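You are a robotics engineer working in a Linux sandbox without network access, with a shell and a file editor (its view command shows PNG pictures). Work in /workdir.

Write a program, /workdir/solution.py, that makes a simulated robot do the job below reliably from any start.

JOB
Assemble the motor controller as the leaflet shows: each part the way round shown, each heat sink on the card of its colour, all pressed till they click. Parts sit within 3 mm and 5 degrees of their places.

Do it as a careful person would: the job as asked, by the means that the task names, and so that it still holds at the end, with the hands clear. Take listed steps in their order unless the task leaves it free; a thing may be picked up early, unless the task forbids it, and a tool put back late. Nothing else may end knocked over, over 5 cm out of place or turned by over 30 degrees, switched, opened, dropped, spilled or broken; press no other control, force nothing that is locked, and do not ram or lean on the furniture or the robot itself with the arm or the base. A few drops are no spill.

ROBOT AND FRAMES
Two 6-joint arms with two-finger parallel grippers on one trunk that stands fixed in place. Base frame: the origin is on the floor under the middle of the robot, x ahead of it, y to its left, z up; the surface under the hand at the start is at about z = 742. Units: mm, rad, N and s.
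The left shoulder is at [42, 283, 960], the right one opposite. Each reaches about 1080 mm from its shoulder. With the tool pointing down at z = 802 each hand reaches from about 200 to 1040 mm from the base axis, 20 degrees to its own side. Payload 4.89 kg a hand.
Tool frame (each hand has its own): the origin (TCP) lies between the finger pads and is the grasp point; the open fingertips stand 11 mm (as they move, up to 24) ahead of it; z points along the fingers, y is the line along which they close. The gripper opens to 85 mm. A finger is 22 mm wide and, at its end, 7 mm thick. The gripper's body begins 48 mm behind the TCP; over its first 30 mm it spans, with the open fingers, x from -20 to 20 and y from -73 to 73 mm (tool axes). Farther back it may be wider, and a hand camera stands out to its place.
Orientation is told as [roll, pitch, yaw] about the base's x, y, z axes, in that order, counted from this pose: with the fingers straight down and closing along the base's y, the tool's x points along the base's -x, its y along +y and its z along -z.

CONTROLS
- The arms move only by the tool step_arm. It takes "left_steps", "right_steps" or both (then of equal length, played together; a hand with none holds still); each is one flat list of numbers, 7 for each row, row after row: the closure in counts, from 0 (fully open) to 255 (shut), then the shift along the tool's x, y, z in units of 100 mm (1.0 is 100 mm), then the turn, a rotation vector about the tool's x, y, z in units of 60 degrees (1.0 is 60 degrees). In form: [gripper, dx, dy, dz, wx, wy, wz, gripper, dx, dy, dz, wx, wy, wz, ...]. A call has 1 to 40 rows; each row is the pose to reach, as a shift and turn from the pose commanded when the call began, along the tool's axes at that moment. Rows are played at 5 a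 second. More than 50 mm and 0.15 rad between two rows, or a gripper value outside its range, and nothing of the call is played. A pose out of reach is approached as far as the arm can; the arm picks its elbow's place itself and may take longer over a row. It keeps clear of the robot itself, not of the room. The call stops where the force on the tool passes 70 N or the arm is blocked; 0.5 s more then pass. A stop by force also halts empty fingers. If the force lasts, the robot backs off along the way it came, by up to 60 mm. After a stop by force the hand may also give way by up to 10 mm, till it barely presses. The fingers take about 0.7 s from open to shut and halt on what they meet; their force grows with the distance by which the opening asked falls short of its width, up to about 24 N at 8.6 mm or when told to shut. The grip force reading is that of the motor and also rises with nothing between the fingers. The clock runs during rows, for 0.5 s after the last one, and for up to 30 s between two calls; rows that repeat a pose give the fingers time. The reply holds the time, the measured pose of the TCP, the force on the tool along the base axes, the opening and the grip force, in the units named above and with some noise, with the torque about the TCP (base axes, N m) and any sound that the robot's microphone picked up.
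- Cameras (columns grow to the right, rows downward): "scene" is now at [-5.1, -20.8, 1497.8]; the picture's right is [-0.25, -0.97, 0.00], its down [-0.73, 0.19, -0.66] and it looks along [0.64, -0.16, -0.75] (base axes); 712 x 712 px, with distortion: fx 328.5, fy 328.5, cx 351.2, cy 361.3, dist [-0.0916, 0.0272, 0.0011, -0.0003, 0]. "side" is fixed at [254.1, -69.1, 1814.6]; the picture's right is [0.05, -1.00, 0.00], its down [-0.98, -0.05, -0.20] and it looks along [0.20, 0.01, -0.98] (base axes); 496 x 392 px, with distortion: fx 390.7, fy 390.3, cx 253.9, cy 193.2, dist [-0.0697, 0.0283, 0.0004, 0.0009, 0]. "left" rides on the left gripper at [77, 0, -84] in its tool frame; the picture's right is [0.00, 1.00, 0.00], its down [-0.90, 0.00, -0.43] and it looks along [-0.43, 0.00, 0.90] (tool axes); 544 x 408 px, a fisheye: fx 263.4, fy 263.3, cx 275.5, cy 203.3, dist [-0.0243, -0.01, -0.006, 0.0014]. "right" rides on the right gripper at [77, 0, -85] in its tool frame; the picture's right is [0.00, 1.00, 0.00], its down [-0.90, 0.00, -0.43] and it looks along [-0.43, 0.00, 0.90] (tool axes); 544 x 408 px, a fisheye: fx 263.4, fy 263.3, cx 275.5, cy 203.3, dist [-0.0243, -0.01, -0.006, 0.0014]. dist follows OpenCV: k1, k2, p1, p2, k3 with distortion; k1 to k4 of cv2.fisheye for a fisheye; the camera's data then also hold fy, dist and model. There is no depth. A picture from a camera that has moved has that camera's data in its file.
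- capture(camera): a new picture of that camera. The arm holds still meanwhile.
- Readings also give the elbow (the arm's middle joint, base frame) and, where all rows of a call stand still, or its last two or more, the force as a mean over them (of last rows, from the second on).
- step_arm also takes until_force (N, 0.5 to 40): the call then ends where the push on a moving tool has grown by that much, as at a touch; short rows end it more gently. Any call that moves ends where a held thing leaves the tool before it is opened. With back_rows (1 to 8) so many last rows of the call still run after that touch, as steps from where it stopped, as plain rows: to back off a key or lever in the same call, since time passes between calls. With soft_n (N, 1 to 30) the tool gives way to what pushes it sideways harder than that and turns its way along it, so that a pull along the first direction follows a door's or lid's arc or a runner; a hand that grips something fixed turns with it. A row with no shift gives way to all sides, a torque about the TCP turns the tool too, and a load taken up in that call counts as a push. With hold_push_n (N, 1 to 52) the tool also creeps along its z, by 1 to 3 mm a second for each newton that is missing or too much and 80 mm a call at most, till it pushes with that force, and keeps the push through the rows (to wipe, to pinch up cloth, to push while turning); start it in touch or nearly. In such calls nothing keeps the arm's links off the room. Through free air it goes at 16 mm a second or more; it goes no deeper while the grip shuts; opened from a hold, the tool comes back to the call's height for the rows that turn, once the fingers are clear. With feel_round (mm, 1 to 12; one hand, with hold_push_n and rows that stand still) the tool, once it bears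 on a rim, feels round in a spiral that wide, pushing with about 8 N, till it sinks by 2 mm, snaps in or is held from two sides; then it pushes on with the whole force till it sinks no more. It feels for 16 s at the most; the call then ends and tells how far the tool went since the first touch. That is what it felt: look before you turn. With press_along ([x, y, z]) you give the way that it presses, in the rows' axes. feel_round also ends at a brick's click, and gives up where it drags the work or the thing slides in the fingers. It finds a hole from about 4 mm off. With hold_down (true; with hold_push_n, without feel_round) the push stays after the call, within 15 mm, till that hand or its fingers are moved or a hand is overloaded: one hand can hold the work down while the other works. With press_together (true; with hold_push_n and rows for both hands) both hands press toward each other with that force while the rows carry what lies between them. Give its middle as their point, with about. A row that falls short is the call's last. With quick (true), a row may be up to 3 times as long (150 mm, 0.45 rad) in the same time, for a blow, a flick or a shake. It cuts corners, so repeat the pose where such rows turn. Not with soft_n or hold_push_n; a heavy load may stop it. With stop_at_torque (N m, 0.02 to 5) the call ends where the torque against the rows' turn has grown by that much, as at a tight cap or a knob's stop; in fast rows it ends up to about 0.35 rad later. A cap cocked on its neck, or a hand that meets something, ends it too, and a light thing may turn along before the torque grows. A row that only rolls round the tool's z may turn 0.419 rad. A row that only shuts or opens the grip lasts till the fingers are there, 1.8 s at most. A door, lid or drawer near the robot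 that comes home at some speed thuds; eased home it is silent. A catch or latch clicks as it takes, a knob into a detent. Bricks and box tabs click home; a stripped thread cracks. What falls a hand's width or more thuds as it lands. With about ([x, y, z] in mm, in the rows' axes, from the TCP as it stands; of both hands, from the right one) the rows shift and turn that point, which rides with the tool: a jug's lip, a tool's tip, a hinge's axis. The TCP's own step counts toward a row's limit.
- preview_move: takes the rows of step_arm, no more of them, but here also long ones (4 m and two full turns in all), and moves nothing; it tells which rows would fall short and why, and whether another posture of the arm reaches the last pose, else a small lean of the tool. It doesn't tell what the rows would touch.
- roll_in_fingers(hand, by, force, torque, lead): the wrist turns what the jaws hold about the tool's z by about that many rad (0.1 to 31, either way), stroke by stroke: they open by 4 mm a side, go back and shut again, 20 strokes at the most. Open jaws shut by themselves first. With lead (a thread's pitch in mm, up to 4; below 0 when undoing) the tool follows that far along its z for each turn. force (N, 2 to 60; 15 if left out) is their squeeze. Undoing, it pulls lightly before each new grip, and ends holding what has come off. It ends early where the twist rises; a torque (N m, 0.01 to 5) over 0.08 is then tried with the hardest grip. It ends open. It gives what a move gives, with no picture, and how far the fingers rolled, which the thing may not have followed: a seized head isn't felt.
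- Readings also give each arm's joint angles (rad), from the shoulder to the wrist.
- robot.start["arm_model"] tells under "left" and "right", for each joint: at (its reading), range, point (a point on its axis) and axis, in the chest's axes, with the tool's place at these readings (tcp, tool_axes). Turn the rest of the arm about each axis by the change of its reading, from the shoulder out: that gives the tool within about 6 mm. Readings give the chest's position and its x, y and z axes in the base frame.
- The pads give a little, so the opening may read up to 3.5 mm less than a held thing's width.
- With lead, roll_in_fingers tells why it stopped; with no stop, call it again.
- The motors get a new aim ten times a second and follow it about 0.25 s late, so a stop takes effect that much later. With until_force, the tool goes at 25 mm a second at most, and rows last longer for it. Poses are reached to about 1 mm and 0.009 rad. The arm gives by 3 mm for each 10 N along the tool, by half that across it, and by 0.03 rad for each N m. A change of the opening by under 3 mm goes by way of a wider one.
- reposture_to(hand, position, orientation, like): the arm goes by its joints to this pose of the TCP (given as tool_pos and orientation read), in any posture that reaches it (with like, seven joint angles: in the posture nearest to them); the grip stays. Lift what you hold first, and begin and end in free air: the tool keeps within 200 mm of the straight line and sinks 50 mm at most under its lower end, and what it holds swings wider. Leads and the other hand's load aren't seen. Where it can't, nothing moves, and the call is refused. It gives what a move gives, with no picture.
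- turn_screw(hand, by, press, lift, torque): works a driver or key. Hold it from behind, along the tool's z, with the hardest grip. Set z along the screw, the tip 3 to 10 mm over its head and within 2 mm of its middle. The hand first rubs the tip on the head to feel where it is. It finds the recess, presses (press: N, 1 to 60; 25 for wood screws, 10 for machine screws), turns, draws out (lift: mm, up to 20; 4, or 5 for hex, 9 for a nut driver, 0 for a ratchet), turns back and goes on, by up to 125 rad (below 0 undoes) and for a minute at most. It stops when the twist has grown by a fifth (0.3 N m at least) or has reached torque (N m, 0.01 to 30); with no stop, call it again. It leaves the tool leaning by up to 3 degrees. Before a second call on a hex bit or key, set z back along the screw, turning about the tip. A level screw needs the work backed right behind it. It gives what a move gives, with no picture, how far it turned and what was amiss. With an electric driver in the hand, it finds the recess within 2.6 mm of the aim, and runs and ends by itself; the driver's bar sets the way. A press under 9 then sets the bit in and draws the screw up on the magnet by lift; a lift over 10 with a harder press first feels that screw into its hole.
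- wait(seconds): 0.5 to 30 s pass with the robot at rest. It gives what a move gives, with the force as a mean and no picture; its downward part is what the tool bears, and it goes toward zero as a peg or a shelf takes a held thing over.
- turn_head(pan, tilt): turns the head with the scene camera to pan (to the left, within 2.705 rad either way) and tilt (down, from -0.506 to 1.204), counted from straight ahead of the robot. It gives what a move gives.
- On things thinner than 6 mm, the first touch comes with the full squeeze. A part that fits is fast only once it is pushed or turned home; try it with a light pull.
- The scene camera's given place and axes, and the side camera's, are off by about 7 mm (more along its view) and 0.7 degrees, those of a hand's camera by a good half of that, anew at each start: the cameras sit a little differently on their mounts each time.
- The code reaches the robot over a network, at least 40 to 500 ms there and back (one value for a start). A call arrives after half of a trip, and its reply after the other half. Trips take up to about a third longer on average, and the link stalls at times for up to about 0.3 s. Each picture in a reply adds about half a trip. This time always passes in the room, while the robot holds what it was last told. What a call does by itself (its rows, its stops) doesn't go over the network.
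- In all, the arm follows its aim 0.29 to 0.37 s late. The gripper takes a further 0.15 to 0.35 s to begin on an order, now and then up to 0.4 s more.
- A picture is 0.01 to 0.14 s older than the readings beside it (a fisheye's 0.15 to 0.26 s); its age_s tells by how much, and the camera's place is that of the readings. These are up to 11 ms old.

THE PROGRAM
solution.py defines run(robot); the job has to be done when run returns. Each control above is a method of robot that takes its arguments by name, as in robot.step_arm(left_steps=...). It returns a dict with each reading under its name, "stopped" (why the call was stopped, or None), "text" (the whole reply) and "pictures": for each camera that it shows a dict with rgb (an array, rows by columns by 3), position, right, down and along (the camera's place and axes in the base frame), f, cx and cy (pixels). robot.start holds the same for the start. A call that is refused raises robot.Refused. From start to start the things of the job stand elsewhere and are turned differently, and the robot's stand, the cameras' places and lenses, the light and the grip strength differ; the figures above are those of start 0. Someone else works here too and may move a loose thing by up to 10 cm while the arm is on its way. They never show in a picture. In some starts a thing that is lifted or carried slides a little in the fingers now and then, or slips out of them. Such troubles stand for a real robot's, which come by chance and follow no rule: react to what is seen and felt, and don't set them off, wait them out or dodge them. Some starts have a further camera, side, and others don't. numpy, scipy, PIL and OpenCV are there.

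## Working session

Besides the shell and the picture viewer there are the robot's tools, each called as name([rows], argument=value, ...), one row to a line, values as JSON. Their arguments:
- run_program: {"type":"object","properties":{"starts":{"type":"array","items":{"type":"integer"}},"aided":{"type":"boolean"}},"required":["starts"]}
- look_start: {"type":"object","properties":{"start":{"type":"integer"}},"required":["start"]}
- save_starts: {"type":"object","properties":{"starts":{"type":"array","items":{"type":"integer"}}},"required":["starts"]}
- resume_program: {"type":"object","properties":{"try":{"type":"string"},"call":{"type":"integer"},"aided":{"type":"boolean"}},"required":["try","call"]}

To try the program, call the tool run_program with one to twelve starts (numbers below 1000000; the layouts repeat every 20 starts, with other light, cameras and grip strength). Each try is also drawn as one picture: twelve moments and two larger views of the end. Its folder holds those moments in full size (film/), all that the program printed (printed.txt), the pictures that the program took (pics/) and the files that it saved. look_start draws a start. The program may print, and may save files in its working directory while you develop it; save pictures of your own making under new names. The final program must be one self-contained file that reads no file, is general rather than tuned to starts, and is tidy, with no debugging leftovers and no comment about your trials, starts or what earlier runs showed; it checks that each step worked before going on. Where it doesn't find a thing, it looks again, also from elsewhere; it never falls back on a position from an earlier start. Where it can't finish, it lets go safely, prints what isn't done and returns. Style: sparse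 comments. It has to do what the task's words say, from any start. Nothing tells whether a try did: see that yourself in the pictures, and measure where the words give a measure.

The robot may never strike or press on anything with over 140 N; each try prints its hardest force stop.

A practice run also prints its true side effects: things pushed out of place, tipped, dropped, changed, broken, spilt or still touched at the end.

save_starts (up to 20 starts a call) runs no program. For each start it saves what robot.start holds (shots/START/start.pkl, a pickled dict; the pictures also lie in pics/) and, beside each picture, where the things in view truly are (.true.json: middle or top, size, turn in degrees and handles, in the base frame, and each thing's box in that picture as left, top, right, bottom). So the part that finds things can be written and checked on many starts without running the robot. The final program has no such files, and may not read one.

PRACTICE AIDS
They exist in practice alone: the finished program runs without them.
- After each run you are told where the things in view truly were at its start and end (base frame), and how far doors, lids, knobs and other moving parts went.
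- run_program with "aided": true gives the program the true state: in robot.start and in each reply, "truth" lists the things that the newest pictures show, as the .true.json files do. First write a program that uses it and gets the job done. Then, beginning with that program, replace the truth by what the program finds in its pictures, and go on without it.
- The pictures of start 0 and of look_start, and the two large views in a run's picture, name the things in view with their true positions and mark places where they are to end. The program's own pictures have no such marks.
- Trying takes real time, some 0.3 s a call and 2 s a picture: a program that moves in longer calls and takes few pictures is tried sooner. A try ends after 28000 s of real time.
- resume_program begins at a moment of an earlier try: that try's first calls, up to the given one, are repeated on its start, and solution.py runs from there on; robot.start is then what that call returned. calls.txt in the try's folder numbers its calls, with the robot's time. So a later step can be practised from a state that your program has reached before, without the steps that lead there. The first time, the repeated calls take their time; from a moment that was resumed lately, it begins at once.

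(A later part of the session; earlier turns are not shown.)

View /workdir/v/a.png

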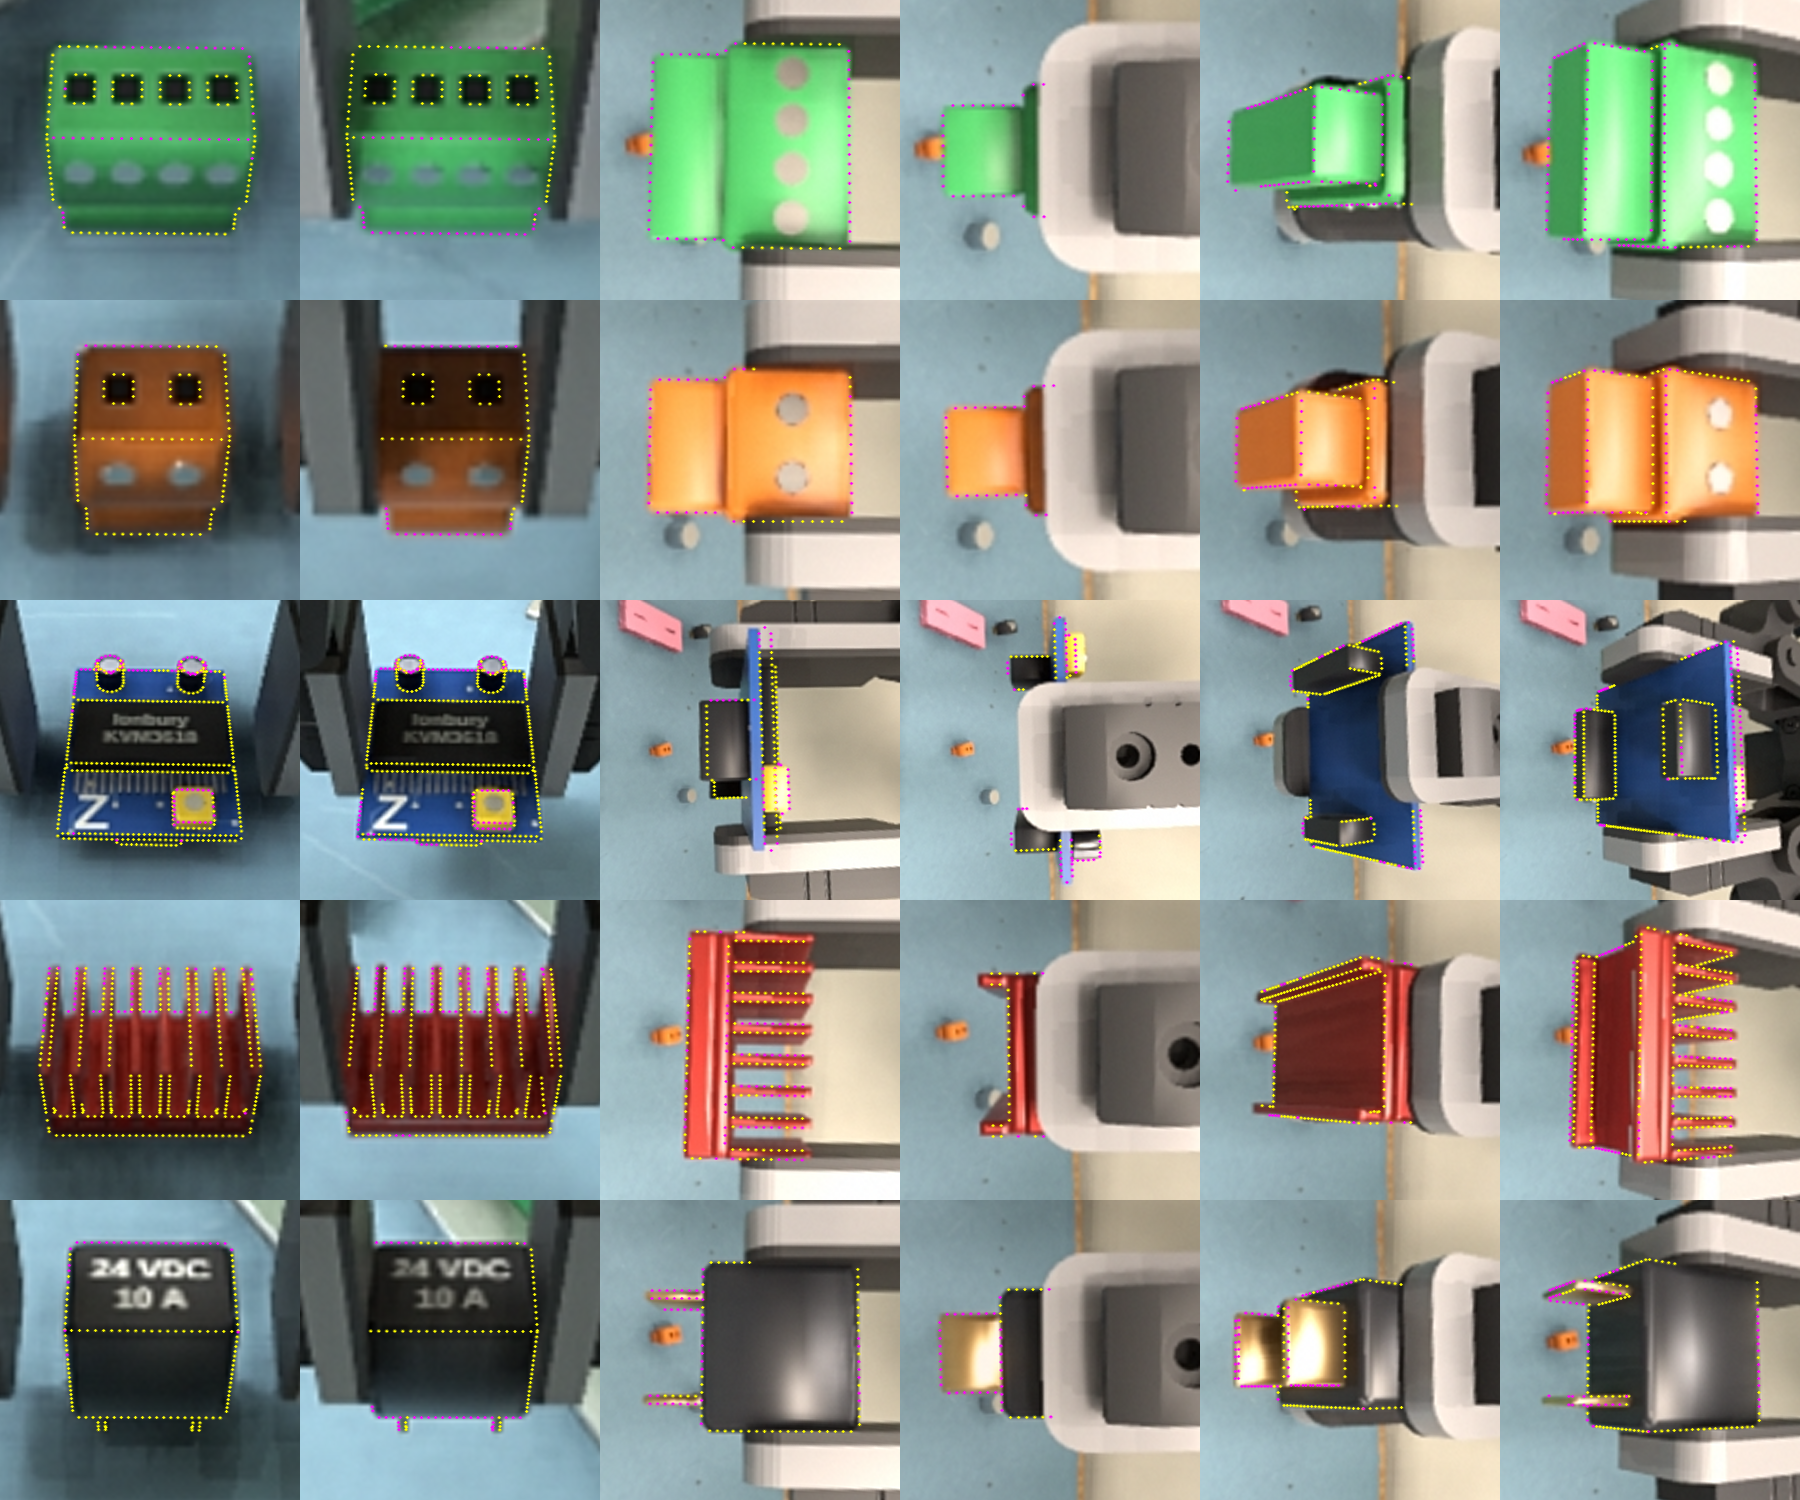

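View /workdir/v/b.png

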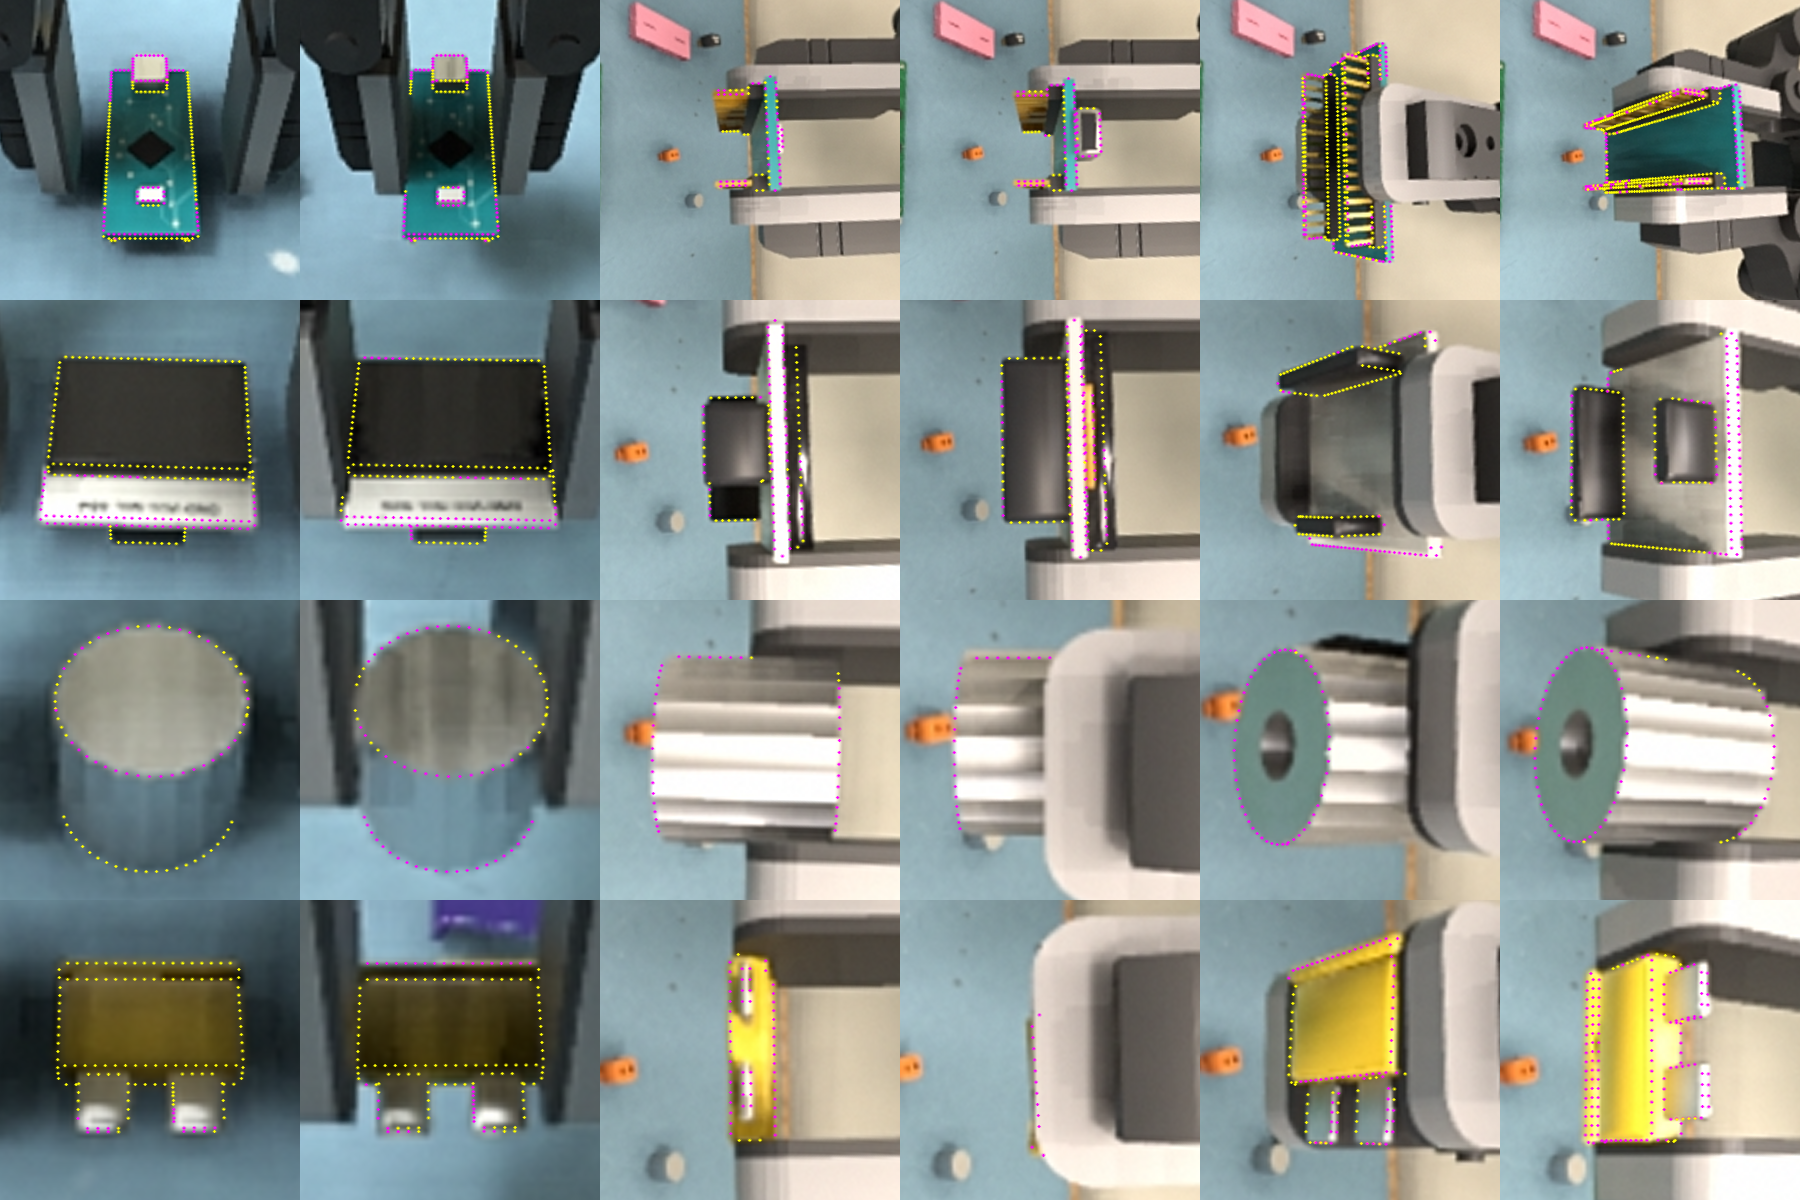

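```bash
cd /workdir && ls -la && ls runs src && cat src/a_geom.py
```

```text
total 68
drwxr-xr-x  8 agent agent 4096 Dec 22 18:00 .
drwxr-xr-x 22 root  root  4096 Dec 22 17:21 ..
-rw-r--r--  1 agent agent 3688 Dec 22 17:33 ba.py
-rw-r--r--  1 agent agent  278 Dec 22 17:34 cal0.pkl
-rw-r--r--  1 agent agent 1728 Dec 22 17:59 dv.py
-rw-r--r--  1 agent agent 3125 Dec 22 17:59 fitboard.py
-rw-r--r--  1 agent agent 4297 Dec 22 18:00 fitparts.py
-rw-r--r--  1 agent agent 3337 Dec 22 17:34 lib.py
-rw-r--r--  1 agent agent 1848 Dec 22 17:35 mot.py
drwxr-xr-x  2 agent agent 4096 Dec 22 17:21 pics
drwxr-xr-x  7 agent agent 4096 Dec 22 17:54 runs
drwxr-xr-x 22 agent agent 4096 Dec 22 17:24 shots
-rw-r--r--  1 agent agent 2783 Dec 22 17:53 solution.py
drwxr-xr-x  2 agent agent 4096 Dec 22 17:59 src
drwxr-xr-x  3 agent agent 4096 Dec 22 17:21 start0
drwxr-xr-x  2 agent agent 4096 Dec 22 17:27 v
runs:
002_start0
003_start0
004_start0
005_start0
006_start0

src:
a_geom.py
import cv2
import numpy as np
from scipy.spatial.transform import Rotation

UP = np.array([0.0, 0.0, 1.0])
TOOL_DOWN = np.diag([-1.0, 1.0, -1.0])


def frame(turn=np.eye(3), place=(0, 0, 0)):
    T = np.eye(4)
    T[:3, :3] = turn
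    T[:3, 3] = place
    return T


def shift(x=0.0, y=0.0, z=0.0):
    return frame(place=(x, y, z))


def spin(axis, degrees):
    return frame(Rotation.from_euler(axis, degrees, degrees=True).as_matrix())


def twist(x):
    return frame(Rotation.from_rotvec(x[3:6]).as_matrix(), x[:3])


def inv(T):
    return frame(T[:3, :3].T, -T[:3, :3].T @ T[:3, 3])


def apply(T, points):
    return np.asarray(points, float) @ T[:3, :3].T + T[:3, 3]


def unit(v):
    return v / (np.linalg.norm(v, axis=-1, keepdims=True) + 1e-12)


def rotvec(T):
    return Rotation.from_matrix(T[:3, :3]).as_rotvec()


def angle(T):
    return np.degrees(np.linalg.norm(rotvec(T)))


def heading(T):
    return np.degrees(np.arctan2(T[1, 0], T[0, 0]))


def wrap(degrees):
    return (degrees + 180) % 360 - 180


def tool(place, yaw=0.0, pitch=0.0):
    return shift(*place) @ spin("z", yaw) @ spin("y", pitch) @ frame(TOOL_DOWN)


class Picture:
    """A camera picture with its lens model and its pose in the base frame."""

    def __init__(self, data, pose=None):
        self.rgb = np.asarray(data["rgb"], np.float32)
        self.focal = np.array([data["f"], data.get("fy", data["f"])])
        self.centre = np.array([data["cx"], data["cy"]])
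        self.dist = np.append(np.asarray(data.get("dist", []), float), np.zeros(5))[:5]
        self.fisheye = data.get("model") == "fisheye"
        axes = np.array([data["right"], data["down"], data["along"]], float).T
        self.pose = frame(Rotation.from_matrix(axes).as_matrix(), data["position"]) if pose is None else pose
        self.blinds = []

    @property
    def eye(self):
        return self.pose[:3, 3]

    def lens(self, q):
        k = self.dist
        if self.fisheye:
            r = np.hypot(q[..., 0], q[..., 1]) + 1e-9
            a = np.arctan2(r, q[..., 2])
            s = a * a
            xy = q[..., :2] * (a * (1 + s * (k[0] + s * (k[1] + s * (k[2] + s * k[3])))) / r)[..., None]
        else:
            xy = np.clip(q[..., :2] / np.maximum(q[..., 2:], 1e-3), -2, 2)
            s = (xy ** 2).sum(-1)
            xy = xy * (1 + s * (k[0] + s * (k[1] + s * k[4])))[..., None]
        return xy * self.focal + self.centre

    def project(self, points):
        return self.lens(apply(inv(self.pose), points))

    def inside(self, uv, margin=3):
        h, w = self.rgb.shape[:2]
        ok = (uv[..., 0] > margin) & (uv[..., 0] < w - margin) & (uv[..., 1] > margin) & (uv[..., 1] < h - margin)
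        if self.fisheye:
            ok &= np.linalg.norm(uv - self.centre, axis=-1) < 0.97 * self.focal[0]
        return ok

    def sees(self, points):
        """Which points lie in the picture and are not behind the gripper."""
        flat = np.reshape(points, (-1, 3))
        ok = self.inside(self.project(flat))
        for shape, pose in self.blinds:
            back = inv(pose)
            eye = apply(back, self.eye)
            ok[ok] = shape.cast(eye, apply(back, flat[ok]) - eye)[0] > 1
        return ok.reshape(np.shape(points)[:-1])

    def sample(self, uv):
        uv = uv.astype(np.float32)
        return cv2.remap(self.rgb, uv[..., 0], uv[..., 1], cv2.INTER_CUBIC, borderMode=cv2.BORDER_REPLICATE)


def box(size, z, colour, at=(0, 0), bevel=0.0, drum=False, sharp=True):
    """A block (or an upright drum) of a shape; z is its foot and top."""
    return ((*at, (z[0] + z[1]) / 2), (size[0] / 2, size[1] / 2, (z[1] - z[0]) / 2), colour, bevel, drum, sharp)


class Shape:
    """A solid made of blocks and drums, with points along its edges."""

    def __init__(self, pieces, spacing=1.5):
        self.pieces = pieces
        self.mid, self.half, self.colour, self.bevel, self.drum, self.sharp = map(np.array, zip(*pieces))
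        self.low, self.high = (self.mid - self.half).min(0), (self.mid + self.half).max(0)
        self.centre, self.size = (self.low + self.high) / 2, self.high - self.low
        signs = np.array([[x, y, z] for x in (-1, 1) for y in (-1, 1) for z in (-1, 1)])
        self.corners = (self.mid[:, None] + self.half[:, None] * signs).reshape(-1, 3)
        rows = [row for i in np.flatnonzero(self.sharp) for row in self._edges(i, spacing)]
        if rows:
            self.point, self.along, self.face1, self.face2, self.owner, self.crease = map(np.array, zip(*rows))

    def _edges(self, i, spacing):
        mid, half, eye = self.mid[i], self.half[i], np.eye(3)

        def stations(h):
            n = int((2 * h - 1.0) / spacing + 0.6)
            return (np.arange(n) - (n - 1) / 2) * spacing

        if self.drum[i]:
            n = max(8, int(2 * np.pi * half[0] / spacing))
            for a in np.arange(n) * 2 * np.pi / n:
                out, before, after = (np.array([np.cos(b), np.sin(b), 0]) for b in (a, a - np.pi / n, a + np.pi / n))
                for s in (-1, 1):
                    yield mid + out * half[0] + s * UP * half[2], np.cross(UP, out), out, s * UP, i, True
                for t in stations(half[2]):
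                    yield mid + out * half[0] + t * UP, UP, before, after, i, False
            return
        for a, b, c in ((0, 1, 2), (1, 2, 0), (2, 0, 1)):
            for sb in (-1, 1):
                for sc in (-1, 1) if half[2] > 0.1 or a == 1 else (1,) if a == 0 else ():
                    if half[2] <= 0.1 and a == 1 and sb < 0:
                        continue
                    for t in stations(half[a]):
                        place = mid + eye[a] * t + eye[b] * half[b] * sb + eye[c] * half[c] * sc
                        yield place, eye[a], eye[b] * sb, eye[c] * sc, i, True

    def cast(self, eye, rays):
        """First hit of each ray: its length in rays (inf for none), the piece and the face's axis."""
        rays = np.where(np.abs(rays) < 1e-6, 1e-6, rays).astype(np.float32)
        step = 1 / rays.T
        best = np.full(len(rays), np.inf, np.float32)
        piece = np.full(len(rays), -1)
        axis = np.zeros(len(rays), int)
        for i, (mid, half) in enumerate(zip((self.mid - eye).astype(np.float32), self.half.astype(np.float32))):
            middle, spread = mid[:, None] * step, half[:, None] * np.abs(step)
            if self.drum[i]:
                flat = (rays[:, :2] ** 2).sum(1)
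                middle[:2] = rays[:, :2] @ mid[:2] / flat
                room = half[0] ** 2 - (rays[:, 0] * mid[1] - rays[:, 1] * mid[0]) ** 2 / flat
                spread[:2] = np.sign(room) * np.sqrt(np.abs(room) / flat)
            enter = middle - spread
            near = enter.max(0)
            hit = np.flatnonzero((near < (middle + spread).min(0)) & (near < best) & (near > 0))
            best[hit], piece[hit], axis[hit] = near[hit], i, enter[:, hit].argmax(0)
        return best, piece, axis

    def shade(self, piece, axis, pose, ground):
        light = 0.62 + 0.38 * np.abs(pose[2, :3])
        return np.where((piece >= 0)[:, None], self.colour[piece] * light[axis][:, None], ground)

    def outline(self, picture, pose, ground=None):
        """The edge points that the picture should show, their directions and the colour step across them."""
        eye = apply(inv(pose), picture.eye)
        sight = unit(self.point - eye)
        front1, front2 = (sight * self.face1).sum(1) < 0, (sight * self.face2).sum(1) < 0
        keep = np.flatnonzero((front1 != front2) | (front1 & self.crease))
        point, along, sight, rim = self.point[keep], self.along[keep], sight[keep], (front1 != front2)[keep]
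        out = self.face1[keep] + self.face2[keep]
        across = unit(np.cross(sight, along))
        flip = np.where((across * out).sum(1) < 0, -1, 1)[:, None]
        across, along = across * flip, along * flip
        point = point + self.bevel[self.owner[keep]][:, None] * (np.where(rim[:, None], across, unit(out)) - out)
        gap = 0.3 + 0.4 * self.bevel[self.owner[keep]][:, None]
        reach = np.linalg.norm(point - eye, axis=1)
        (t1, piece1, axis1), (t2, piece2, axis2) = (self.cast(eye, point + s * gap * across - eye) for s in (-1, 1))
        back = np.full(3, np.nan) if ground is None else ground
        step = self.shade(piece2, axis2, pose, back) - self.shade(piece1, axis1, pose, back)
        ok = (piece1 == self.owner[keep]) & ((1 - np.minimum(t1, t2)) * reach < 2.5)
        ok &= ~(np.abs(step).max(1) < 12) & (np.abs((sight * along).sum(1)) < 0.9)
        ok &= picture.sees(apply(pose, point))
        return point[ok], along[ok], across[ok], step[ok]


def find_edges(picture, shape, pose, reach, ground=None):
    """Search across each edge of the shape; gives model points, picture points, normals and weights."""
    point, along, across, step = shape.outline(picture, pose, ground)
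    if len(point) < 4:
        return point, np.zeros((len(point), 2)), np.zeros((len(point), 2)), np.zeros(len(point))
    uv = picture.project(apply(pose, point))
    tangent = unit(picture.project(apply(pose, point + 0.1 * along)) - uv)
    normal = tangent[:, ::-1] * [1, -1]
    normal *= np.sign(((picture.project(apply(pose, point + 0.1 * across)) - uv) * normal).sum(1))[:, None]
    offsets = np.arange(-2 * reach - 4, 2 * reach + 5) / 2
    line = uv[:, None] + offsets[:, None] * normal[:, None]
    profile = sum(picture.sample(line + t * tangent[:, None]) for t in (-1, 0, 1)) / 3
    slope = (profile[:, 3:-1] - profile[:, 1:-3]) / 2 + (profile[:, 4:] - profile[:, :-4]) / 4
    contrast = np.linalg.norm(slope, axis=2)
    known = np.nan_to_num(np.linalg.norm(step, axis=1)) > 70
    agree = (slope * unit(np.nan_to_num(step))[:, None]).sum(2) / (contrast + 1e-6)
    contrast = contrast * np.where(known[:, None], np.clip(0.5 + agree, 0.05, 1), 1)
    left, middle, right = contrast[:, :-2], contrast[:, 1:-1], contrast[:, 2:]
    offsets = offsets[3:-3]
    merit = np.where((middle >= left) & (middle > right), np.sqrt(middle), 0) * np.exp(-(offsets / (1.3 * reach)) ** 2)
    pick = np.arange(len(point)), merit.argmax(1)
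    left, middle, right = left[pick], middle[pick], right[pick]
    found = offsets[pick[1]] + 0.25 * np.clip((right - left) / (2 * middle - left - right + 1e-6), -1, 1)
    weight = np.where(merit[pick] > 0, np.clip((middle - 4) / 25, 0, 1), 0)
    return point, uv + found[:, None] * normal, normal, weight


def solve(misfit, x, sigma, scale, rounds=4):
    """Robust Gauss-Newton; misfit gives residuals and weights, sigma is the prior spread about zero."""
    x, sigma = np.array(x, float), np.asarray(sigma, float)
    steps = np.minimum(sigma, 1) * 1e-3
    for _ in range(rounds):
        r, weight = misfit(x)
        J = np.stack([(misfit(x + d)[0] - r) / h for d, h in zip(np.diag(steps), steps)], 1)
        weight = weight / (1 + (r / scale) ** 2) ** 2
        x -= np.linalg.solve(J.T @ (J * weight[:, None]) + np.diag(sigma ** -2.0), J.T @ (weight * r) + x / sigma ** 2)
    return x


def edge_gaps(picture, pose, edges):
    point, uv, normal, _ = edges
    return ((picture.project(apply(pose, point)) - uv) * normal).sum(1)


def refine(pictures, shape, pose, sigma, axes=np.eye(4), reaches=(4, 3, 2, 1.5), ground=None, start=None):
    """Fit a shape's pose to edges. It may shift and turn about its middle, along the given axes, by about sigma."""
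    pivot = frame(axes[:3, :3], apply(pose, shape.centre))
    local = inv(pivot) @ pose
    x = np.zeros(6) if start is None else np.array(start, float)
    sigma = np.maximum(sigma, 1e-4)

    def placed(x):
        return pivot @ twist(x) @ local

    def misfit(x):
        return np.concatenate([edge_gaps(p, placed(x), e) for p, e in zip(pictures, edges)]), weight

    for reach in reaches:
        edges = [find_edges(p, shape, placed(x), reach, ground) for p in pictures]
        weight = np.concatenate([e[3] for e in edges])
        if weight.sum() < 4:
            return placed(x), 0.0
        x = solve(misfit, x, sigma, 0.6 * reach, 3)
    return placed(x), float(np.mean(np.minimum(2 * weight, 1) * (np.abs(misfit(x)[0]) < 0.8)))
```

```bash
cd /workdir && cat mot.py && echo ------- && cat dv.py && echo ------- && cat fitparts.py && echo ------- && cat fitboard.py
```

```text
import numpy as np, cv2
from scipy.spatial.transform import Rotation as Rot
R0=np.diag([-1.,1.,-1.])
def rpy2R(o): return Rot.from_euler('xyz',o).as_matrix()@R0
def deg(r=0,p=0,y=0): return rpy2R(np.radians([r,p,y]))
class Arm:
    def __init__(s,robot,name):
        s.robot=robot; s.name=name; s.grip=0; s.take(robot.start)
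    def take(s,r):
        n=s.name; s.last=r
        s.p=np.array(r[n+'_tool_pos'],float); s.R=rpy2R(r[n+'_orientation']); s.w=r[n+'_width']; s.F=np.array(r[n+'_wrist_force']); s.q=r[n+'_joint angles']
        return r
    def go(s,p=None,R=None,grip=None,step=40,hold=1,**kw):
        p=s.p if p is None else np.array(p,float); R=s.R if R is None else R
        if grip is not None: s.grip=grip
        d=s.R.T@(p-s.p); w=Rot.from_matrix(s.R.T@R).as_rotvec()
        n=int(max(1,np.ceil(np.linalg.norm(d)/step),np.ceil(np.linalg.norm(w)/0.14)))
        rows=[]
        for i in list(range(1,n+1))+[n]*hold:
            rows+=[s.grip,*(d*i/n/100),*(w*i/n/np.radians(60))]
        return s.take(s.robot.step_arm(**{s.name+'_steps':[float(x) for x in rows]},**kw))
    def cam_to(s,c,R):
        return s.go(np.array(c)-R@np.array([77,0,-85.]),R)
    def snap(s):
        return s.robot.capture(camera=s.name)
import pickle
LOG=[]
def shot(A,tag):
    r=A.snap()
    LOG.append(dict(tag=tag,hand=A.name,pic=r['pictures'][A.name],last={k:v for k,v in A.last.items() if k!="pictures"}))
def look(A,t,dist,yaw,pitch,zmin=812):
    R=deg(0,pitch,yaw); al=R@np.array([-.431,0,.902])
    c=np.array(t)-al*dist; p=c-R@np.array([77,0,-85.])
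    assert p[2]>=zmin,p
    r=A.go(p,R,hold=2)
    if r['stopped']: print('STOP',r['stopped'])
def cnt(w): return float(np.clip((85.1-w)*3,0,255))
def tip(w): return float(np.interp(w,[0,8.8,18.4,32.4,45.5,64.9,85.1],[24,24.3,24.3,23.3,21.7,17.7,10.9]))
def wrap(a): return (a+180)%360-180
-------
import glob,pickle,sys,json,time
import numpy as np, cv2
np.set_printoptions(precision=2,suppress=True,linewidth=200)
for f in sorted(glob.glob('/workdir/src/[a-y]_*.py')): exec(compile(open(f).read(),f,'exec'))
def save(name,rgb): cv2.imwrite(name,np.ascontiguousarray(np.clip(rgb,0,255).astype(np.uint8)[...,::-1]))
def grid(ims,n):
    ims=list(ims)
    while len(ims)%n: ims.append(np.zeros_like(ims[0]))
    return np.vstack([np.hstack(ims[i:i+n]) for i in range(0,len(ims),n)])
def reading(r,h): return frame(Rotation.from_euler('xyz',r[h+'_orientation']).as_matrix()@TOOL_DOWN,r[h+'_tool_pos'])
MOUNT=frame(Rotation.from_matrix(np.array([[0,1,0],[-.9026,0,-.4305],[-.4305,0,.9026]]).T).as_matrix(),[77,0,-85])
X0={'right':np.array([1.533,-3.507,5.814,-6.691e-3,-3.24e-3,-2.363e-3]),'left':np.array([-1.496,-0.52,1.836,3.219e-3,-0.553e-3,2.236e-3])}
def logpic(d,X=X0):
    h=d['hand']; return Picture(d['pic'],reading(d['last'],h)@MOUNT@twist(X[h]))
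def overlay(pic,shape,pose,half=30,n=400,P=None,ground=None,up=None):
    P=apply(pose,shape.centre) if P is None else P
    d=unit(P-pic.eye); up=-pic.pose[:3,1]*-1 if up is None else up
    ex=unit(np.cross(d,up)); ey=np.cross(d,ex); s=2*half/n
    j,i=np.meshgrid(np.arange(n)-(n-1)/2,np.arange(n)-(n-1)/2)
    im=np.clip(pic.sample(pic.project(P+s*(j[...,None]*ex+i[...,None]*ey))),0,255).astype(np.uint8).copy()
    if shape is not None:
        q=apply(pose,shape.outline(pic,pose,ground)[0])-pic.eye
        q=q/(q@d)[:,None]*np.linalg.norm(P-pic.eye)
        for a,b in zip(q@ex/s+(n-1)/2,q@ey/s+(n-1)/2): cv2.circle(im,(int(a*16),int(b*16)),14,(255,0,255) if im[int(np.clip(b,0,n-1)),int(np.clip(a,0,n-1)),1]>120 else (255,255,0),-1,cv2.LINE_AA,4)
    return im
-------
from fitboard import *
def G(p): return type('G',(),p)
GOLD=(200,165,80);WHITE=(232,232,225);YELLOW=(235,200,45);TEAL=(25,150,150);BLUE=(35,75,170);RED=(190,40,40)
def terminal(c,n):
    def f(p):
        g=G(p); return [box((g.w,g.d),(g.z0,g.z1),c,bevel=.8),box((g.pw,g.pd),(0,g.z0),c,bevel=.3)]+[box((g.hw,g.hd),(g.z1,g.z1+.1),DARK,((i-(n-1)/2)*g.hp,0)) for i in range(n)]
    return f
def card(p):
    g=G(p); return [box((34,44),(g.z0,g.z1),BLUE),box((g.w1,g.d1),(0,g.z0),DARK,(0,16)),box((g.w2,g.d1),(0,g.z0),DARK,(0,-16)),box((g.cw,g.cd),(g.z1,g.cz),DARK,(0,g.cv),bevel=.3),
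      box((g.yw,g.yw),(g.z1,g.yz),YELLOW,(g.yu,g.yv),bevel=.4)]+[box((g.kd,g.kd),(g.z1,g.kz),DARK,(s*g.ku,g.kv),drum=True) for s in(-1,1)]+[box((g.kt,g.kt),(g.kz,g.kz+.1),WHITE,(s*g.ku,g.kv),drum=True) for s in(-1,1)]
def sink(p):
    g=G(p); return [box((30,20),(g.z0,g.z1),RED)]+[box((30,g.sk),(0,g.z0),RED,(0,s*(10-g.sk/2))) for s in(-1,1)]+[box((g.ft,g.fd),(g.z1,g.z2),RED,((i-3.5)*g.fp,0)) for i in range(8)]
def relay(p):
    g=G(p); return [box((g.w,g.d),(g.z0,g.z1),DARK,bevel=1)]+[box((g.bt,g.bw),(0,g.z0),GOLD,(s*g.bu,0)) for s in(-1,1)]
def cpu(p):
    g=G(p); return [box((g.l,18),(g.z0,g.z1),TEAL),box((g.ul,g.uw),(g.z1,g.uz),STEEL,(g.uu,0),bevel=.6),box((g.bl,g.bw),(g.z1,g.bz),WHITE,(g.bu,0)),box((8,8),(g.z1,g.z1+1),DARK,(g.cu,0),drum=True,sharp=False)]+[box((g.sl,2.5),(g.sz,g.z0),DARK,(0,s*7.62)) for s in(-1,1)]+[box((g.pl,.7),(0,g.sz),GOLD,(0,s*7.62)) for s in(-1,1)]
def display(p):
    g=G(p); return [box((g.w,g.d),(g.z0,g.z1),WHITE),box((g.sw,g.sd),(g.z1,g.sz),DARK,(0,g.sv)),box((g.ow,g.od),(g.z1,g.oz),ORANGE,(0,g.ov)),box((g.w1,g.pd),(0,g.z0),DARK,(0,g.v1)),box((g.w2,g.pd),(0,g.z0),DARK,(0,g.v2))]
def knob(p):
    g=G(p); return [box((g.d,g.d),(0,g.h),STEEL,drum=True)]
def fuse(p):
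    g=G(p); return [box((g.w,g.t),(g.z0,g.z1),YELLOW,bevel=.4),box((g.hw,g.ht),(g.z1,g.z2),YELLOW,bevel=.3)]+[box((g.bw,.7),(0,g.z0),STEEL,(s*g.bu,0)) for s in(-1,1)]
def on(x,y,yaw): return shift(x,y,742)@spin('z',yaw)
M={'green':(terminal(GREEN,4),dict(w=22,d=13,z0=8,z1=21,pw=20,pd=9,hw=3,hd=4,hp=5),on(445,-81,51)),
'orange':(terminal(ORANGE,2),dict(w=16,d=13,z0=8,z1=21,pw=14,pd=9,hw=3,hd=4,hp=7),on(558,-371,103)),
'card':(card,dict(z0=8.5,z1=10.1,w1=21,w2=13,d1=5,cw=30,cd=16,cz=13,cv=2,yw=7,yz=14,yu=8,yv=-17,kd=5,kz=16,ku=9,kv=18,kt=4),on(377,-42,-62)),
'sink':(sink,dict(z0=3,z1=5.5,sk=1.6,ft=1.2,fd=20,z2=16,fp=4.1),on(421,-173,-33)),
'relay':(relay,dict(w=22,d=16,z0=8,z1=28,bt=1.2,bw=10,bu=7),on(447,-243,-28)),
'cpu':(cpu,dict(l=45,z0=8.5,z1=10.1,ul=8,uw=8,uz=14,uu=-19,bl=3.5,bw=5,bz=12,bu=13,cu=2,sl=38,sz=6,pl=36.2),on(475,100,-152)),
'display':(display,dict(w=28,d=28,z0=8,z1=9.6,sw=26.5,sd=19,sz=12,sv=-1.5,ow=12,od=3,oz=10.5,ov=-12.5,w1=10,w2=20,pd=2.5,v1=10.5,v2=-10.5),on(635.4,26.6,58)),
'knob':(knob,dict(d=18,h=16),on(394.4,-225,0)),
'fuse':(fuse,dict(w=18.5,t=4,z0=6.5,z1=17,z2=19,hw=19,ht=5,bw=5.2,bu=4.7),shift(582,105,744.3)@spin('z',123)@spin('x',87)@shift(0,0,-9.5))}
def gripper(w):
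    t=float(np.interp(w,[0,8.8,18.4,32.4,45.5,64.9,85.1],[24,24.3,24.3,23.3,21.7,17.7,10.9]))
    return Shape([box((22,7.5),(t-38,t),DARK,(0,s*(w/2+3.75)),sharp=False) for s in(-1,1)]+[box((16,8),(t-60,t-6),DARK,(0,s*(w/2+11)),sharp=False) for s in(-1,1)])
L=pickle.load(open('runs/005_start0/log.pkl','rb'))
ims=[]
for nm,(make,P,T) in M.items():
    ds=[d for d in L if d['tag'].startswith(nm+'_')]; del ds[3]
    pics=[logpic(d) for d in ds]; tools=[reading(d['last'],'right') for d in ds]
    for p,d,t in zip(pics,ds,tools): p.blinds=[(gripper(d['last']['right_width']),t)]
    S=Shape(make(P),1.)
    T,q=refine(pics[:2],S,T,[2,2,.3,.003,.003,.05],reaches=(5,4,3,2))
    H=inv(tools[1])@T; H[1,3]-=apply(H,S.centre)[1]
    poses=[T,T]+[t@H for t in tools[2:]]
    poses=[refine([p],S,T,[1,1,1,.005,.005,.005],reaches=(4,3))[0] for p,T in zip(pics,poses)]
    print(nm,end=' '); P,poses=fitdims(make,P,pics,poses,(3,3,2,2,1.5,1.5),list(P),sig=(.1,.1,.1,.001,.001,.001),spacing=1.)
    print('   ',[(inv(t)@T)[:3,3].round(1).tolist() for t,T in zip(tools[1:],poses[1:])],poses[0][:3,3])
    S=Shape(make(P),1.)
    ims.append(np.hstack([overlay(pics[k],S,poses[k],max(S.size)*.65+3,300) for k in (1,2,3,4,5,6)]))
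save('v/a.png',np.vstack(ims[:5])); save('v/b.png',np.vstack(ims[5:]))
-------
from dv import *
from scipy.optimize import least_squares
PCB=(50,135,80);DARK=(50,50,52);GREEN=(60,190,85);ORANGE=(235,120,35);CREAM=(235,232,215);STEEL=(190,190,185)
P=dict(tv=58,tw=24.4,td=13.4,th=8,ou=76,ow=18.4,cv=12,c1v=28.5,c1w=25.4,c1d=8.6,c2v=-4.5,c2w=17.4,ch=7,lv=12,lw=24,ld=14,ru=54,rv1=20,rv2=-16,rv3=-52,rw=25,rd=19,rh=8,
 fu=98,fv1=20,fv2=-12,fw=24,fd=9,fh=8,pu=-88,pv=-50,pg=7.62,pw=42.5,pd=5.4,ph=7,du=-34,dv1=-39,dv2=-60,dw1=14,dw2=24,dd=7,dh=7,k1u=12,k1v=-50,k2u=98,k2v=-48,kw=12,kh=7,ksh=20,tu=-90,cu=-90,flv=10.5,flw=16,fld=6)
def board(p):
    g=type('G',(),p); b=[box((240,150),(-1.6,0),PCB)]
    for i,c in enumerate(((215,70,70),(125,65,165),(50,95,190))):
        b+=[box((g.tw,g.td),(0,g.th),GREEN,(g.tu+48*i,g.tv)),box((g.c1w,g.c1d),(0,g.ch),DARK,(g.cu+48*i,g.c1v)),box((g.c2w,g.c1d),(0,g.ch),DARK,(g.cu+48*i,g.c2v)),box((g.lw,g.ld),(0,.1),c,(g.cu+48*i,g.lv))]
    b+=[box((g.ow,g.td),(0,g.th),ORANGE,(g.ou,g.tv))]
    b+=[box((g.rw,g.rd),(0,g.rh),CREAM,(g.ru,v)) for v in (g.rv1,g.rv2,g.rv3)]
    b+=[box((g.fw,g.fd),(0,g.fh),DARK,(g.fu,v)) for v in (g.fv1,g.fv2)]
    b+=[box((g.flw,g.fld),(0,.1),c,(g.fu,g.flv-32*i)) for i,c in enumerate(((200,60,55),(235,205,50)))]
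    b+=[box((g.pw,g.pd),(0,g.ph),DARK,(g.pu,g.pv+s*g.pg)) for s in (-1,1)]
    b+=[box((g.dw1,g.dd),(0,g.dh),DARK,(g.du,g.dv1)),box((g.dw2,g.dd),(0,g.dh),DARK,(g.du,g.dv2))]
    for u,v in ((g.k1u,g.k1v),(g.k2u,g.k2v)): b+=[box((g.kw,g.kw),(0,g.kh),STEEL,(u,v)),box((6,6),(g.kh,g.ksh),STEEL,(u,v),drum=True)]
    return b
def fitdims(make,P,pics,poses,reaches,free,sig=(.5,.5,.5,.003,.003,.003),spacing=1.5,verbose=True):
    poses=list(poses)
    for reach in reaches:
        S=Shape(make(P),spacing)
        poses=[refine([p],S,T,sig,reaches=(reach,))[0] for p,T in zip(pics,poses)]
        E=[find_edges(p,S,T,reach) for p,T in zip(pics,poses)]
        own=[S.owner[np.argmin(((e[0][:,None]-S.point[None])**2).sum(-1),1)] for e in E]
        rel=[(e[0]-S.mid[o])/S.half[o] for e,o in zip(E,own)]
        w=np.concatenate([e[3] for e in E])
        def misfit(x):
            Q=dict(P); Q.update({k:P[k]+d for k,d in zip(free,x)}); pc=make(Q); mid=np.array([a[0] for a in pc]); half=np.array([a[1] for a in pc])
            return np.concatenate([edge_gaps(p,T,(mid[o]+r*half[o],)+e[1:]) for p,T,e,o,r in zip(pics,poses,E,own,rel)]),w
        x=solve(misfit,np.zeros(len(free)),np.ones(len(free))*2,.5*reach,3)
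        P=dict(P); P.update({k:P[k]+d for k,d in zip(free,x)})
    if verbose: print({k:round(float(P[k]),2) for k in free},np.median(abs(misfit(x)[0][w>.5])))
    return P,poses
if __name__=='__main__':
    L=pickle.load(open('runs/004_start0/log.pkl','rb'))
    pics=[logpic(d) for d in L if d['tag'] in('cal','board')]
    T=shift(565,-149.9,764)@spin('z',-90.1)
    t=time.time(); P,poses=fitdims(board,P,pics,[T]*len(pics),(3,3,2,2,1.5,1.5),list(P),spacing=2.5); print(time.time()-t)
    for T in poses: print(T[:3,3],np.degrees(rotvec(T@spin('z',90))))
    S=Shape(board(P),2.5)
    save('v/a.png',np.hstack([overlay(pics[k],S,poses[k],75,900,P=apply(poses[k],c)) for k,c in ((5,(-60,0,0)),(7,(60,0,0)))]))
```

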